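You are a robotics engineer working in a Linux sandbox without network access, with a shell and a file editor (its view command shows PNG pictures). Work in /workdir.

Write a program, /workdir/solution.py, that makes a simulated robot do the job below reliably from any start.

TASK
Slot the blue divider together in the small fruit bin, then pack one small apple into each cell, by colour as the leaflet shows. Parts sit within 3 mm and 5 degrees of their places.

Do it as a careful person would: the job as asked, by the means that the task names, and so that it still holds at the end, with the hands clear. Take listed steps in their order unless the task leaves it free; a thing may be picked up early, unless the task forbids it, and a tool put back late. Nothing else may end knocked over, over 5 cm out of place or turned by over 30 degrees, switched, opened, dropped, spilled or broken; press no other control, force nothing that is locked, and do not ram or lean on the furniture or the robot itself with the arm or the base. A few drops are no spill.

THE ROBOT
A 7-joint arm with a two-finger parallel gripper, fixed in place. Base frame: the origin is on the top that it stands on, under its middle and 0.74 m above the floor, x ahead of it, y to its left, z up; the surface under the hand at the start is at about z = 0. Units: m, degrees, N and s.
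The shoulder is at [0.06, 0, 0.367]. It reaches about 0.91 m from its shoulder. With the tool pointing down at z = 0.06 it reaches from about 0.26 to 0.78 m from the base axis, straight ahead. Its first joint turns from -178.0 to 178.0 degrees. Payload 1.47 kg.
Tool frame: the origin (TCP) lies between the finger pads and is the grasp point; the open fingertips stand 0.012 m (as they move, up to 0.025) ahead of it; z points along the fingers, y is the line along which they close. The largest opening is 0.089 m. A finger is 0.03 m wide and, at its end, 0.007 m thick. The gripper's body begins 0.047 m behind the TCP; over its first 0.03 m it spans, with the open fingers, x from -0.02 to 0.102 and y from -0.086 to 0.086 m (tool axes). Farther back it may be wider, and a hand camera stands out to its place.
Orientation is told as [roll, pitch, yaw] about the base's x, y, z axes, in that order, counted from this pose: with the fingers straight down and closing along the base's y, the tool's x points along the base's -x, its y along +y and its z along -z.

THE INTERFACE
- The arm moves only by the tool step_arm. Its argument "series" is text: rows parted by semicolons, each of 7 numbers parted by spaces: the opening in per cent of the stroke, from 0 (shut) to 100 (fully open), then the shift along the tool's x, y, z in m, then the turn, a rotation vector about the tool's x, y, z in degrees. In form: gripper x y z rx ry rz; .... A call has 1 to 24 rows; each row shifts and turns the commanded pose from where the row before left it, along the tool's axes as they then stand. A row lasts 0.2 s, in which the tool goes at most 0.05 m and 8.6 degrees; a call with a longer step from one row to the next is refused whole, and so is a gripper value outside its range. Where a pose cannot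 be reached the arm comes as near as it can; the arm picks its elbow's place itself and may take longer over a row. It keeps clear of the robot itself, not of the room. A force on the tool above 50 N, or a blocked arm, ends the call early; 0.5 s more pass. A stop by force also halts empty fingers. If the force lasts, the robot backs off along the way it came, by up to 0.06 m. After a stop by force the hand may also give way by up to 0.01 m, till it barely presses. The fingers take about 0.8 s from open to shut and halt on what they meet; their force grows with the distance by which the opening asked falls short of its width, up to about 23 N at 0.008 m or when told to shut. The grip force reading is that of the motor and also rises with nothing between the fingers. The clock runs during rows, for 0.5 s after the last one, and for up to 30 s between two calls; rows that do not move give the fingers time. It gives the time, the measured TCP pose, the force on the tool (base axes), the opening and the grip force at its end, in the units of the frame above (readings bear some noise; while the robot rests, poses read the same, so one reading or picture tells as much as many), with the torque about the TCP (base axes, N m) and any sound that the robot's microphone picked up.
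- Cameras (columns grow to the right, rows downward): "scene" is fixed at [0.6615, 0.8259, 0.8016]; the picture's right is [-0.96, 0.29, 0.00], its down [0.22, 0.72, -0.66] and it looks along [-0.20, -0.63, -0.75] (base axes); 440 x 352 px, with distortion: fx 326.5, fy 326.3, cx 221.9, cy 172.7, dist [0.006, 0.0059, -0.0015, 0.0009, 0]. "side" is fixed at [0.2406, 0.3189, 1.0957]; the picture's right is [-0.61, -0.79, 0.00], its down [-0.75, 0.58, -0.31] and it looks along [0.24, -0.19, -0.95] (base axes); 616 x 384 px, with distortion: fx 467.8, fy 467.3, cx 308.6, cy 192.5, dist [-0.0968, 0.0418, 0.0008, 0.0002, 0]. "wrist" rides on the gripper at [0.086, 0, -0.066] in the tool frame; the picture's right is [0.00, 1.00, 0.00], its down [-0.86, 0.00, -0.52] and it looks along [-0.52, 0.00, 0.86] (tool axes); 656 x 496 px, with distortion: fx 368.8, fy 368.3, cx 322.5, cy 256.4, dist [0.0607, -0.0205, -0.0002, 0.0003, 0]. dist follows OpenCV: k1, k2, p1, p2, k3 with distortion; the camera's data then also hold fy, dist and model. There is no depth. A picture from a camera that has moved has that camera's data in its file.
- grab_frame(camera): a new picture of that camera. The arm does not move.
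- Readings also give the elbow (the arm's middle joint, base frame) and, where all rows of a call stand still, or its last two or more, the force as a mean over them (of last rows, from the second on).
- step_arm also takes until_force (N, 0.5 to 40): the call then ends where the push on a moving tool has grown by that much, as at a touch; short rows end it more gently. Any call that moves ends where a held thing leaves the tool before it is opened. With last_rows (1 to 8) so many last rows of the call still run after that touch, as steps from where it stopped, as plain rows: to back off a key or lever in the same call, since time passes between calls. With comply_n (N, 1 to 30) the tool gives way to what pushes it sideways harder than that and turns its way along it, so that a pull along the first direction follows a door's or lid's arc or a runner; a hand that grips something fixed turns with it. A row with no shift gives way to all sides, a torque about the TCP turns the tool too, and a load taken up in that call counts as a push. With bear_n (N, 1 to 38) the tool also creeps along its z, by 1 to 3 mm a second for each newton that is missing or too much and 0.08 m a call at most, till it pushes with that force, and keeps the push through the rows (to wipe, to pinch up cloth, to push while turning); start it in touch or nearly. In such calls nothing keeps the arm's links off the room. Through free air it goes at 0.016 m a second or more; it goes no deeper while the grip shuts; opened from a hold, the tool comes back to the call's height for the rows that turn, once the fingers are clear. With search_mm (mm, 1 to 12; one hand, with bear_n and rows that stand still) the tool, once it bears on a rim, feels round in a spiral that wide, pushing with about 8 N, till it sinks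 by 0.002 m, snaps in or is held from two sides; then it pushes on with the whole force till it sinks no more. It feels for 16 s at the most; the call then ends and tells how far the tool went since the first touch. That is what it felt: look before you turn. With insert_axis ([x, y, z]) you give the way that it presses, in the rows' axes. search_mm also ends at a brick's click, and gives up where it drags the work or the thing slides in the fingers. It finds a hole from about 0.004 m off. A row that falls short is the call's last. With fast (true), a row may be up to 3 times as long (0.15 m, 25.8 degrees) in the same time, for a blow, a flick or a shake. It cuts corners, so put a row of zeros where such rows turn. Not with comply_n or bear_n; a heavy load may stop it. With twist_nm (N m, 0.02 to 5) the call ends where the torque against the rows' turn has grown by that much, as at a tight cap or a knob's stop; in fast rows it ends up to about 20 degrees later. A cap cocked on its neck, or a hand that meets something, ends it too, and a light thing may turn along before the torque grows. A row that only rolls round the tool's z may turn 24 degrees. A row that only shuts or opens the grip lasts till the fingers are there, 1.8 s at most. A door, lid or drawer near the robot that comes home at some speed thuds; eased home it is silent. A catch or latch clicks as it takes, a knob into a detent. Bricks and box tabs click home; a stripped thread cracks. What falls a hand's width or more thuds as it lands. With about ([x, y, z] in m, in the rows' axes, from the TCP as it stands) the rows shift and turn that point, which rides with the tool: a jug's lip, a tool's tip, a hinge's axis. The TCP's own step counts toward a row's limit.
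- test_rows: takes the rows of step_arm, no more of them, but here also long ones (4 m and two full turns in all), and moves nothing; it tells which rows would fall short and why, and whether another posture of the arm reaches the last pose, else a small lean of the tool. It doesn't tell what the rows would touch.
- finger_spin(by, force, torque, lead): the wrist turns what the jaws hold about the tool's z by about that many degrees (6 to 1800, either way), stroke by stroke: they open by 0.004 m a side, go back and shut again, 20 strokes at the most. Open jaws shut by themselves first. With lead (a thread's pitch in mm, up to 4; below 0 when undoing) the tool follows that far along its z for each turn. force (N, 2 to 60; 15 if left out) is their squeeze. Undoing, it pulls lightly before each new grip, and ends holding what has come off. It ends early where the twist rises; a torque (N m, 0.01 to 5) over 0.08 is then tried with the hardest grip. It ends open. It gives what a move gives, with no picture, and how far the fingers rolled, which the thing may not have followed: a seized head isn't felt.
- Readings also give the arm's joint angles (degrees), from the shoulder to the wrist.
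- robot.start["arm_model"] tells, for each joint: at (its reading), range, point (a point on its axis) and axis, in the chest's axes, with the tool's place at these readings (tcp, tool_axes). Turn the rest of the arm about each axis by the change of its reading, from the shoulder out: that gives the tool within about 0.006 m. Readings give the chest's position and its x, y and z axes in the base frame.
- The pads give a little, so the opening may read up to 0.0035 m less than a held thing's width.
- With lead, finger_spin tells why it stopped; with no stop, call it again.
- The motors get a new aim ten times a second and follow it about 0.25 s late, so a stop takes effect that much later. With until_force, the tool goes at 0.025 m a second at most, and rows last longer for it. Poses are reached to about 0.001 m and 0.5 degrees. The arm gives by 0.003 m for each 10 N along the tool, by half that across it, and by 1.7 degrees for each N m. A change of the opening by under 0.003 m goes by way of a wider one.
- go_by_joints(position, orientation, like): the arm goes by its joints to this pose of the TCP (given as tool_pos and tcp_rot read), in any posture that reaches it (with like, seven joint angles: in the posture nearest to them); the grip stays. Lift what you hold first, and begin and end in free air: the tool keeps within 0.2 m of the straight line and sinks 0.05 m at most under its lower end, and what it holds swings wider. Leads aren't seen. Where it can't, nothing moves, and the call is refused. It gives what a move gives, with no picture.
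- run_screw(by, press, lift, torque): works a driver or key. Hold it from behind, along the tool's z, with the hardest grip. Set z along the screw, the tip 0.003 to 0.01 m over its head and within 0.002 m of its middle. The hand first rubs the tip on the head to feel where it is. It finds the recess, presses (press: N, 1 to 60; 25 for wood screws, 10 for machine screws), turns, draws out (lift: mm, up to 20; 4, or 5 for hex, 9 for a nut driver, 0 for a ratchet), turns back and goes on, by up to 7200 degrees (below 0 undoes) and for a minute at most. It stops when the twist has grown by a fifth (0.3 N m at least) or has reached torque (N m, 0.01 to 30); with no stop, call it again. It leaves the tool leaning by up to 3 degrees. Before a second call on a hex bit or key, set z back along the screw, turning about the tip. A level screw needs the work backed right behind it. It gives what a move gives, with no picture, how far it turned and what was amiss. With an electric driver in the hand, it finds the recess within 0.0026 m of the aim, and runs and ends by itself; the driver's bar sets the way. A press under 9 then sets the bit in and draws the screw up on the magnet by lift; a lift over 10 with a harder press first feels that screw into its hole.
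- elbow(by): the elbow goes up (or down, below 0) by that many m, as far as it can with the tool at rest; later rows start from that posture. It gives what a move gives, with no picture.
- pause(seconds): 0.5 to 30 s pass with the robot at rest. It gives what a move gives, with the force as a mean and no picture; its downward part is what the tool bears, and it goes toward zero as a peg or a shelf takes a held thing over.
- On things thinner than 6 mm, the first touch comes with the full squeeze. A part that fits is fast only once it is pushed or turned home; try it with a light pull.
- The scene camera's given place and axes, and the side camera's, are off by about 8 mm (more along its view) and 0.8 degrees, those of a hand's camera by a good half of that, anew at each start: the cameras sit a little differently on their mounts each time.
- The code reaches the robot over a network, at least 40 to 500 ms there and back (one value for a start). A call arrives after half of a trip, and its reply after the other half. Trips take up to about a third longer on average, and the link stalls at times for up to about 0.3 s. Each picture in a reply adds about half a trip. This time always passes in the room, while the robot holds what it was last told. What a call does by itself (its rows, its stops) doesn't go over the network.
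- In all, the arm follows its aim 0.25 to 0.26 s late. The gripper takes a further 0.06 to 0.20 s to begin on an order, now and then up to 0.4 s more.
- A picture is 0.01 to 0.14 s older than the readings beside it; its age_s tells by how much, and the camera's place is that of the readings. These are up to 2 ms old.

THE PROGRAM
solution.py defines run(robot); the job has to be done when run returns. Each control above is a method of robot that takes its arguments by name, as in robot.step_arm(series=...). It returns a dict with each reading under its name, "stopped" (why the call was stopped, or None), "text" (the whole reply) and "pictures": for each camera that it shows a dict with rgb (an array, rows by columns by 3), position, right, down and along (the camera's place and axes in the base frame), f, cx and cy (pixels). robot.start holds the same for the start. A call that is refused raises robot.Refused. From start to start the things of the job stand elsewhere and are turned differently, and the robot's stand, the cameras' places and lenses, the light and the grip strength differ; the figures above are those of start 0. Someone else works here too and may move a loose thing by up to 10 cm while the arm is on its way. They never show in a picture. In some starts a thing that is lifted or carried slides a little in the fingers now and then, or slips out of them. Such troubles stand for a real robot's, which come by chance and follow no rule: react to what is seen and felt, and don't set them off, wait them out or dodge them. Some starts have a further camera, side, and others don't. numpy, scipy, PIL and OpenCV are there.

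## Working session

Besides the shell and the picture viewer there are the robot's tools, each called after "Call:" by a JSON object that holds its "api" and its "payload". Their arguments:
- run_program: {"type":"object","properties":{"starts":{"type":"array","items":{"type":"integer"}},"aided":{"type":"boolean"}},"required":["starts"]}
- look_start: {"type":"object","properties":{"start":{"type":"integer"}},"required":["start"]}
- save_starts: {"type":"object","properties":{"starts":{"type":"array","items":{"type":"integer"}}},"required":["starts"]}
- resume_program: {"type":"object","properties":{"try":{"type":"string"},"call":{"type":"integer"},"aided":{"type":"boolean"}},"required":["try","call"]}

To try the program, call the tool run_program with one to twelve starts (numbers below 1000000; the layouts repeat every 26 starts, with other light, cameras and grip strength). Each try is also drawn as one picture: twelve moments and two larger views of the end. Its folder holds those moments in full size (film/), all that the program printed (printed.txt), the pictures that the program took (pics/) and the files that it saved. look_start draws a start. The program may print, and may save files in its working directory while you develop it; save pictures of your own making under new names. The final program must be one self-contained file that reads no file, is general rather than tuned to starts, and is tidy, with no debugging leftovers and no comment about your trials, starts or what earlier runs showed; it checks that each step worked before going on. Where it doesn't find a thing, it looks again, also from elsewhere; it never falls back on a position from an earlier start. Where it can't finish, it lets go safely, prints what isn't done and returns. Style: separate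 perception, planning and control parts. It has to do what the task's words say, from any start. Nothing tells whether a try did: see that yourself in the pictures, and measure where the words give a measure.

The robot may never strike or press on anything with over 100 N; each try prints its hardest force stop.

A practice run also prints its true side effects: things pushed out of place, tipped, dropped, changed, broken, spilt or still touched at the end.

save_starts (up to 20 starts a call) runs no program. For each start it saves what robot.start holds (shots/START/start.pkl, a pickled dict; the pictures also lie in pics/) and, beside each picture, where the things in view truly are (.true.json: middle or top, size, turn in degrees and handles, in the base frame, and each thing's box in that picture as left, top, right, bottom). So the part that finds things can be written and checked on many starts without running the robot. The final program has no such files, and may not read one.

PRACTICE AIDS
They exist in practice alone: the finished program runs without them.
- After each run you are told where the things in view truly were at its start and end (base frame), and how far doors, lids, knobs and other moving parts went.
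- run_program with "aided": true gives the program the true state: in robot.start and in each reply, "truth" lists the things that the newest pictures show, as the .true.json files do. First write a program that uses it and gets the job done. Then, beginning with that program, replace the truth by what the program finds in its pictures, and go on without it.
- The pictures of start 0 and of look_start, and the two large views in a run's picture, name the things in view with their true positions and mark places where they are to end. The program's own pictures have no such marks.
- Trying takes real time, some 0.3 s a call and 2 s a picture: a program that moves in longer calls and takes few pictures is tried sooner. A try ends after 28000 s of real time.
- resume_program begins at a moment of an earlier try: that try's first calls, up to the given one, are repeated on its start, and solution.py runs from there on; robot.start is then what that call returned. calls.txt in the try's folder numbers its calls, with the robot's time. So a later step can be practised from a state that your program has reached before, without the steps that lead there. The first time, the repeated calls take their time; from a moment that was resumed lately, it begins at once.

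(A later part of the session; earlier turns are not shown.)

```bash
cd /workdir && cat src/10_see.py | sed -n 360,700p; cat src/30_move.py
```

```text
def behind_leaflet(view, leaflet, point):
    """Whether the leaflet's sheet is what the view shows in the point's direction."""
    right, up = on_sheet(np.eye(2))
    axes = np.array([right, up, np.cross(right, up)])
    eye, end = leaflet.local([view.camera.p, point]) @ axes.T
    if eye[2] * end[2] >= 0:
        return False
    x, y, _ = eye + (end - eye) * eye[2] / (eye[2] - end[2])
    return abs(x) < LEAFLET_WIDTH / 2 and 0 < y < LEAFLET_SHEET


# ---- the strips ----------------------------------------------------------------------

def spot_colour(view, colour, z, keep):
    """The middle of the largest gathering of a colour at the height z among the points kept."""
    pixels = np.argwhere(view.mask(colour))[:, ::-1]
    pixels = pixels[::max(1, len(pixels) // 1500)]
    if len(pixels) < 20:
        return None
    points = view.on_level(pixels, z)
    points = points[keep(points)]
    if len(points) < 20:
        return None
    near = np.linalg.norm(points[:, None] - points[None], axis=-1) < 0.16
    return points[near[near.sum(1).argmax()]].mean(0)


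def blue_outline(view, pixels, hidden):
    """A blue patch's outline, its border found to a part of a pixel."""
    patch = np.zeros(view.rgb.shape[:2], np.uint8)
    patch[pixels[:, 1].astype(int), pixels[:, 0].astype(int)] = 1
    border = np.vstack(cv2.findContours(patch, cv2.RETR_EXTERNAL, cv2.CHAIN_APPROX_NONE)[0])[:, 0].astype(float)
    soft = cv2.GaussianBlur(patch.astype(np.float32), (0, 0), 1.5)
    normals = -unit(np.column_stack([sample(np.gradient(soft, axis=a), border) for a in (1, 0)]) + 1e-9)
    edges, clear = find_edges(view, view.rgb[..., 2] - view.rgb[..., 0], border, normals, 2.5, 20)
    return Outline(view, np.where(clear[:, None], edges, border), hidden)


def blue_patches(view, hidden):
    """The patches outside the hidden part that are blue at their core. A strip's shaded faces are only bluish."""
    closed = cv2.morphologyEx((view.mask("bluish") > hidden).astype(np.uint8), cv2.MORPH_CLOSE, np.ones((5, 5)))
    return [pixels for pixels in blobs(closed, 200) if sample(view.mask("blue"), pixels).mean() > 0.4]


def notch_contrast(view, strip):
    """By what share the blue is weaker where the strip's notches should be than beside them."""
    x, edge = NOTCHES[strip.kind]
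    along = (x * SIDES[:, None] + np.linspace(-0.009, 0.009, 19)).ravel()
    pixels = view.project(strip.pose.apply(grid(along, [0], edge * np.array([0.016, 0.0175, 0.019]))))
    blue = sample(view.rgb[..., 2] - view.rgb[..., 0], pixels).reshape(2, 19, 3).mean(-1)
    beside = np.minimum(blue[:, :3].mean(1), blue[:, -3:].mean(1))
    return float(np.mean([1 - row[5:14].min() / level for row, level in zip(blue, beside) if level > 15] or 0))


def fit_strip(outlines, kind, pose_of, guesses, scales):
    """The strip that fits the outlines best, with its pose given by some numbers; and its errors."""
    def errors(v, measures=(Outline.errors, Outline.border_errors)):
        pose = pose_of(v)
        return np.concatenate([measure(outline, pose.apply(corners)) / outline.view.pixels_per_metre(pose.p)
                               for outline in outlines for measure in measures])

    def refine(guess, loss):
        return least_squares(lambda v: np.append(errors(v), 3e-5 * (v - guess) / scales), guess,
                             loss=loss, f_scale=0.0005, x_scale=scales, max_nfev=40)

    corners = strip_corners(kind)
    fit = min((refine(refine(guess, "soft_l1").x, "cauchy") for guess in guesses), key=lambda fit: fit.cost)
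    return Strip(kind, pose_of(fit.x)), np.abs(errors(fit.x, [Outline.errors]))


def find_standing_strips(view, floor):
    """The strips that stand apart on their edges at the height floor. One end may be hidden."""
    def pose_of(v):
        return upright(v[0], v[1], floor + STRIP_HEIGHT / 2, v[2]) @ rolled(v[3], -STRIP_HEIGHT / 2)

    strips = []
    for pixels in blue_patches(view, view.plate):
        points = view.on_level(pixels[::3], floor + 0.75 * STRIP_HEIGHT)
        along = main_axis(points)
        if not 0.14 < np.ptp(points @ along) < 0.33 or not view.inside(pixels, 2).all():
            continue
        outlines = [blue_outline(view, pixels, view.plate)]
        guesses = [np.array([*points.mean(0)[:2], bearing(along), lean]) for lean in (-6, 6)]
        long, short = (fit_strip(outlines, kind, pose_of, guesses, [0.001, 0.001, 0.5, 2]) for kind in STRIP_LENGTH)
        if outlines[0].known.all():
            strip, errors = min(long, short, key=lambda fit: fit[1].max())
        else:
            strip, errors = long if notch_contrast(view, long[0]) > 0.15 else short
        DBG.append((strip, errors.max(), notch_contrast(view, long[0]), outlines[0].known.all()))  # DEV
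        _, aside, above = strip.pose.local(view.camera.p)
        if errors.max() < 0.005 and abs(roll_of(strip.pose)) < 20 and abs(aside) < 0.6 * above:
            strips.append(strip)
    return strips


def stray_outline(view, known, bin_pose, keep):
    """The outline of the blue that the known strips do not account for, at the places kept; or None."""
    def pixels_of(points):
        return np.round(view.project(points.reshape(-1, 3))).astype(np.int32)

    covered = view.plate.astype(np.uint8)
    for strip in known:
        slab = strip.pose.apply(strip_face(strip.kind)[:, None] * 1.03 + grid([0], 0.006 * SIDES, [0]))
        cv2.fillConvexPoly(covered, cv2.convexHull(pixels_of(slab)), 1)
    patches = [pixels for pixels in blue_patches(view, covered) if keep(view.on_level(pixels.mean(0), BIN_RIM / 2)[0])]
    if not patches:
        return None
    rim = np.array([[-1, -1], [-1, 1], [1, 1], [1, -1]])
    cv2.fillPoly(covered, [pixels_of(bin_pose.apply(np.column_stack([rim * half, [BIN_RIM] * 4])))
                           for half in (BIN_INNER, BIN_OUTER)], 1)
    large = [pixels for pixels in patches if len(pixels) > 0.12 * len(patches[0])]
    return blue_outline(view, np.vstack(large), covered)


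def stray_place(outline):
    """The rough middle and heading of the strip that an outline may show."""
    ends = outline.view.on_level(outline.extremes, BIN_RIM / 2)
    along = main_axis(ends)
    return upright(*(ends[(ends @ along).argmin()] + ends[(ends @ along).argmax()]) / 2, bearing(along))


def fit_stray_strip(outlines, kind):
    """The strip, in any pose, that the outlines from several views show; or None.

    Its frame is so chosen that its top edge leans or lies towards -y.
    """
    def pose_of(v):
        return Pose(v[:3], turn("z", v[3]) @ turn("y", v[4]) @ turn("x", v[5]))

    note("  known", [round(outline.known.mean(), 2) for outline in outlines])
    if max(outline.known.mean() for outline in outlines) < 0.3:
        return None
    rough = stray_place(outlines[0])
    guesses = [np.array([*rough.p, rough.heading, 0, roll]) for roll in (30, 90, 150)]
    strip, errors = fit_strip(outlines, kind, pose_of, guesses, [0.001, 0.001, 0.002, 0.5, 1, 3])
    note("  stray fit", kind, strip.pose.p, round(strip.pose.heading, 1), "pitch", round(-57.3 * strip.pose.R[2, 0], 1), "roll", round(roll_of(strip.pose), 1), np.percentile(errors, [50, 80, 100]) * 1000)
    if np.percentile(errors, 80) > 0.002 or not -0.003 < strip.pose.p[2] < 0.1:
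        return None
    pose = max((strip.pose @ rolled(over) for over in (0, 180)),
               key=lambda pose: sum(notch_contrast(outline.view, Strip(kind, pose)) for outline in outlines))
    return Strip(kind, pose @ upright(0, 0, 0, 180 * (roll_of(pose) < 0)), True)


def strip_is_there(view, strip):
    """Whether a close view shows the strip's top edge where it is thought to be, and its far end if in sight."""
    def edge(along, across):
        return strip.pose.apply(grid(near_side * np.array(along), across, [STRIP_HEIGHT / 2]))

    near_side = np.sign(strip.pose.local(view.camera.p)[0])
    for past_end in (-0.012, 0.008):
        pixels = view.project(edge([-STRIP_LENGTH[strip.kind] / 2 - past_end], np.linspace(-0.005, 0.005, 11)))
        if view.inside(pixels, 2).all() and not sample(view.plate, pixels).any():
            if sample(view.mask("bluish"), pixels).any() != (past_end < 0):
                return False
    shares = [view.share("blue", edge(np.linspace(0, 0.075, 30), [across])) or 0.0
              for across in (-0.007, -0.002, 0, 0.002, 0.007)]
    return max(shares[1:4]) > 0.8 and min(shares[::4]) < 0.3


def strip_is_gone(view, strip):
    """Whether the view shows the strip's place, but not the strip."""
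    share = view.share("bluish", strip.pose.apply(grid(np.linspace(-0.1, 0.1, 21), [0], [STRIP_HEIGHT / 4])))
    return share is not None and share < 0.2


def slot_is_filled(view, bin_pose, slot):
    """Whether a strip's top edge shows as a blue line against the orange all along the slot."""
    half = STRIP_LENGTH[slot.kind] / 2 - 0.006
    along = np.concatenate([np.linspace(a, b, 20) for a, b in ((-half, -0.06), (-0.03, 0.03), (0.06, half))])
    across = [-0.007, -0.002, -0.001, 0, 0.001, 0.002, 0.007]
    pixels = view.project((bin_pose @ slot.pose).apply(grid(along, across, [STRIP_HEIGHT / 2])))
    blue = (sample(view.rgb[..., 2] - view.rgb[..., 0], pixels) > 0).reshape(3, 20, 7)
    return (blue[..., 1:-1].any(-1) & ~blue[..., ::6].all(-1)).mean(1).min() > 0.7


# ---- the apples ----------------------------------------------------------------------

def chroma(rgb):
    logs = np.log(rgb + 12.0)
    return np.stack([logs[..., 0] - logs[..., 1], logs[..., 1] - logs[..., 2]], -1)


def cone(axis, half_angle, count=72):
    """Rays round an axis, and for each the way outward."""
    first = unit(np.cross(axis, [0.3, 0.9, 0.1]))
    angles = np.linspace(0, 2 * np.pi, count, endpoint=False)[:, None]
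    outward = np.cos(angles) * first + np.sin(angles) * np.cross(axis, first)
    return np.cos(half_angle) * axis + np.sin(half_angle) * outward, outward


def fit_cone(rays, axis, half_angle):
    """The cone, near the one given, that fits the rays best: its axis, half angle and the rays that fit it."""
    across = cone(axis, half_angle, 4)[1][:2]
    fit = least_squares(lambda v: np.arccos(np.clip(rays @ unit(axis + v[:2] @ across), -1, 1)) - v[2],
                        [0, 0, half_angle], loss="cauchy", f_scale=0.05 * half_angle)
    return unit(axis + fit.x[:2] @ across), fit.x[2], rays[np.abs(fit.fun) < 0.12 * fit.x[2]]


def fit_ball(view, colour, middle):
    """The cone of rays that grazes an apple near middle: axis, half angle and rays; or None."""
    eye = view.camera.p
    axis = unit(middle - eye)
    half_angle = np.arcsin(min(APPLE_RADIUS / np.linalg.norm(middle - eye), 0.9))
    core = view.project(eye + np.vstack([cone(axis, half_angle * f, 24)[0] for f in (0.4, 0.6, 0.75)]))
    core = core[view.inside(core) & (sample(view.mask(colour), core) > 0.5)]
    if len(core) < 20:
        return None
    tones = chroma(view.smooth)
    own = np.median([sample(tones[..., k], core) for k in (0, 1)], axis=1)
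    likeness = -np.minimum(np.linalg.norm((tones - own) * [1.5, 1.0], axis=-1), 0.7)
    for share in (0.35, 0.15, 0.1):
        rays, outward = cone(axis, half_angle)
        pixels = view.project(eye + rays)
        normals = unit(view.project(eye + rays + 0.002 * outward) - pixels + 1e-9)
        reach = max(2.0, round(share * half_angle * view.focal[0]))
        edges, clear = find_edges(view, likeness, pixels, normals, reach, 0.05)
        clear &= sample(view.mask(colour), edges - normals * max(2.0, 0.04 * half_angle * view.focal[0])) > 0.5
        if clear.sum() < 24:
            return None
        axis, half_angle, rays = fit_cone(view.rays(edges[clear]), axis, half_angle)
    return (axis, half_angle, rays) if len(rays) >= 24 else None


def best_loop(gains, stiffness):
    """A column for each row of the gains, such that the closed line through them is smooth and gains most."""
    columns = np.arange(gains.shape[1])
    bending = stiffness * (columns[:, None] - columns) ** 2
    totals, sources = np.zeros(len(columns)), []
    for row in np.tile(gains, (3, 1)):
        sources.append((totals - bending).argmax(1))
        totals = (totals - bending).max(1) + row
    line = [totals.argmax()]
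    for source in sources[:0:-1]:
        line.append(source[line[-1]])
    return line[::-1][len(gains):2 * len(gains)]


def trace_ball(view, axis, half_angle):
    """Like fit_ball, from the sharpest closed line near a cone; reflections in the skin do not mislead it."""
    angles = np.arange(0.7 * half_angle, 1.3 * half_angle, 0.5 / view.focal[0])
    rays = np.stack([cone(axis, angle)[0] for angle in angles], 1)
    pixels = view.project(view.camera.p + rays)
    tones = np.stack([sample(np.log(view.smooth[..., k] + 12), pixels) for k in range(3)], -1)
    steps = np.linalg.norm(tones[:, 4:] - tones[:, :-4], axis=-1)
    line = best_loop(steps / (steps + 0.25), 0.04)
    return fit_cone(rays[:, 2:-2][np.arange(len(rays)), line], axis, half_angle)


def measure_apple(view, colour, guess, finely=False):
    """The apple of that colour near the guess, or None.

    It is taken to be at the guess's height, unless it looks so large from close by that it must lie on something.
    """
    ball = fit_ball(view, colour, guess + APPLE_BULGE * UP)
    if ball is None:
        return None
    if finely:
        ball = trace_ball(view, ball[0], max(ball[1], APPLE_RADIUS / np.linalg.norm(guess - view.camera.p)))
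    axis, half_angle, rays = ball
    distance = (guess[2] + APPLE_BULGE - view.camera.p[2]) / min(axis[2], -1e-3)
    size = distance * np.sin(half_angle) / APPLE_RADIUS
    SIZES.append((distance, size))  # DEV
    if not 0.8 < size < 1.45:
        return None
    if size > 1.17 and distance < 0.26:
        distance /= size
    middle = view.camera.p + distance * axis - APPLE_BULGE * UP
    grazed = view.camera.p + rays * distance * np.cos(half_angle)
    return Apple(colour, middle, (grazed - middle)[:, :2])


def apple_is_there(view, apple):
    seen = measure_apple(view, apple.colour, apple.middle)
    note("  there?", seen and (seen.middle - apple.middle) * 1000)
    return seen is not None and level_distance(seen.middle, apple.middle) < 0.007


def cell_is_empty(view, bin_pose, cell):
    disc = bin_pose.apply(cell_middle(cell) + 0.015 * grid(*[np.linspace(-1, 1, 7)] * 2, [0.5]))
    shares = [view.share(colour, disc) for colour in APPLE_COLOURS]
    return None not in shares and max(shares) < 0.4


def find_apples(view, z):
    """Round patches of an apple's colour and size, taken to have their middles at the height z."""
    apples = []
    for colour in APPLE_COLOURS:
        mask = view.mask(colour).astype(np.uint8)
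        solid = np.zeros_like(mask)
        contours, family = cv2.findContours(mask, cv2.RETR_CCOMP, cv2.CHAIN_APPROX_SIMPLE)
        for contour, (_, _, _, parent) in zip(contours, family[0] if contours else []):
            if parent >= 0 and cv2.contourArea(contour) < 0.15 * cv2.contourArea(contours[parent]):
                cv2.drawContours(solid, [contour], -1, 1, -1)
        depth = cv2.distanceTransform(np.pad(mask | solid, 1), cv2.DIST_L2, 5)[1:-1, 1:-1]
        peaks = np.argwhere((depth >= 3) & (depth >= cv2.dilate(depth, np.ones((7, 7)))))
        taken = []
        for row, column in sorted(peaks.tolist(), key=lambda peak: -depth[peak[0], peak[1]]):
            guess = view.on_level([column, row], z + APPLE_BULGE)[0] - APPLE_BULGE * UP
            radius = APPLE_RADIUS * view.pixels_per_metre(guess)
            if (np.hypot(*guess[:2]) > 1.1 or not 0.55 < depth[row, column] / radius < 1.4
                    or any(np.linalg.norm(guess - other) < 1.4 * APPLE_RADIUS for other in taken)):
                continue
            apple = measure_apple(view, colour, guess)
            if apple is not None and stands_out(view, apple):
                taken.append(apple.middle)
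                apples.append(apple)
    return apples


def stands_out(view, apple):
    """Whether the apple's disc is of its colour and lies on the table, the tray or the bin."""
    eye = view.camera.p
    axis, angle = unit(apple.middle + APPLE_BULGE * UP - eye), APPLE_RADIUS / np.linalg.norm(apple.middle - eye)
    disc = eye + np.vstack([cone(axis, angle * f, 24)[0] for f in (0.45, 0.75)])
    ring = view.project(eye + cone(axis, angle * 1.35, 36)[0])
    ring = ring[view.inside(ring)]
    if (view.share(apple.colour, disc) or 0.0) < 0.7 or len(ring) < 12:
        return False
    r, g, _ = np.moveaxis(view.smooth, -1, 0)
    return sample(view.mask(apple.colour), ring).mean() < 0.45 and sample(g > 0.97 * r, ring).mean() < 0.6


# ======================================================================================
# Control
# ======================================================================================

class Arm:
    """Moves the tool through poses.

    Rows count from the pose that was last commanded, and the arm follows that pose only to within
    a dead band. So the commanded pose is tracked, and drawn gently towards the measured one.
    """

    DEAD_BAND = np.array([0.0006] * 3 + [0.3] * 3)

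    def __init__(self, robot):
        self.robot = robot
        self.opening = OPEN
        self.take(robot.start)

    def take(self, reply, aim=None):
        axes = Rotation.from_euler("xyz", reply["tcp_rot"], degrees=True).as_matrix()
        self.pose = Pose(np.array(reply["tool_pos"], float), axes @ TOOL_DOWN)
        self.joints = np.array(reply["joint angles"], float)
        self.wrench = np.array([reply["ft_force"], reply["torque"]], float)
        self.width = reply["gripper_width"]
        self.stopped = reply.get("stopped")
        if aim is None or self.stopped:
            self.aim = self.pose
        else:
            error = self.error_from(aim)
            change = error - 0.7 * np.clip(error, -self.DEAD_BAND, self.DEAD_BAND)
            self.aim = aim @ Pose(change[:3], turn_by(change[3:]))

    def error_from(self, goal):
        return np.append(goal.local(self.pose.p), turn_between(goal.R, self.pose.R))

    def send(self, poses, **stops):
        """Runs through the poses; false if the robot stopped early."""
        for first in range(0, len(poses), 24):
            rows, last = [], self.aim
            for pose in poses[first:first + 24]:
                row = [100 * min(self.opening / OPEN, 1), *last.local(pose.p), *turn_between(last.R, pose.R)]
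                rows.append(" ".join("%.5f" % number for number in row))
                last = pose
            self.take(self.robot.step_arm(series=";".join(rows), **stops), last)
            if self.stopped:
                return False
        return True

    def path(self, *legs):
        """The poses of straight moves, each given as (goal, length of a row)."""
        poses = [self.aim]
        for goal, step in legs:
            start = poses[-1]
            rotation = turn_between(start.R, goal.R)
            count = int(np.ceil(max(np.linalg.norm(goal.p - start.p) / step, np.linalg.norm(rotation) / 7.5, 1)))
            poses += [Pose(start.p + (goal.p - start.p) * k / count, start.R @ turn_by(rotation * k / count))
                      for k in range(1, count + 1)]
        return poses[1:]

    def follow(self, poses):
        if not self.send(poses + poses[-1:]):
            raise Setback("the arm stopped: %s" % self.stopped)

    def move(self, goal, step=0.04):
        self.follow(self.path((goal, step)))

    def rise(self, by, step=0.02):
        self.move(self.aim.shifted(by * UP), step)

    def settle(self, goal):
        """Moves to the goal and corrects what is left over beyond the dead band."""
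        for _ in range(3):
            self.move(goal, 0.025)
            if (np.abs(self.error_from(goal)) < 1.2 * self.DEAD_BAND).all():
                return
        if (np.abs(self.error_from(goal)) > 5 * self.DEAD_BAND).any():
            raise Setback("the arm fell short of its goal")

    def probe(self, goal, force):
        """Moves gently to the goal and rests there, so that the wrench is a mean; true if it was stopped."""
        poses = self.path((goal, 0.002))
        return not self.send(poses + poses[-1:] * 4, until_force=force)

    def feel(self, force, *legs):
        """Makes the straight moves till something pushes back with the force; true if it did.

        A touch counts once it is felt twice at the same place.
        """
        poses, touch = self.path(*legs), None
        while not self.send(poses, until_force=force):
            if touch is not None and np.linalg.norm(self.pose.p - touch) < 0.002:
                return True
            touch = self.pose.p
            passed = np.argmin([np.linalg.norm(pose.p - touch) for pose in poses])
            poses = poses[min(passed + 1, len(poses) - 1):]
        if np.linalg.norm(self.pose.p - poses[-1].p) > 0.006:
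            raise Setback("the arm fell short of its goal")
        return False

    def grip(self, opening):
        self.opening = opening
        self.send([self.aim] * 2)

    def take_posture(self, goal, joints):
        """Goes to the goal by the joints, into the posture nearest to those given."""
        angles = Rotation.from_matrix(goal.R @ TOOL_DOWN).as_euler("xyz", degrees=True)
        try:
            self.take(self.robot.go_by_joints(
                position=goal.p.tolist(), orientation=angles.tolist(), like=joints.tolist()))
        except self.robot.Refused:
            note("!! REFUSED", __import__("sys").exc_info()[1])
            self.move(goal)

    def picture(self, camera):
        return self.robot.grab_frame(camera=camera)["pictures"][camera]
```

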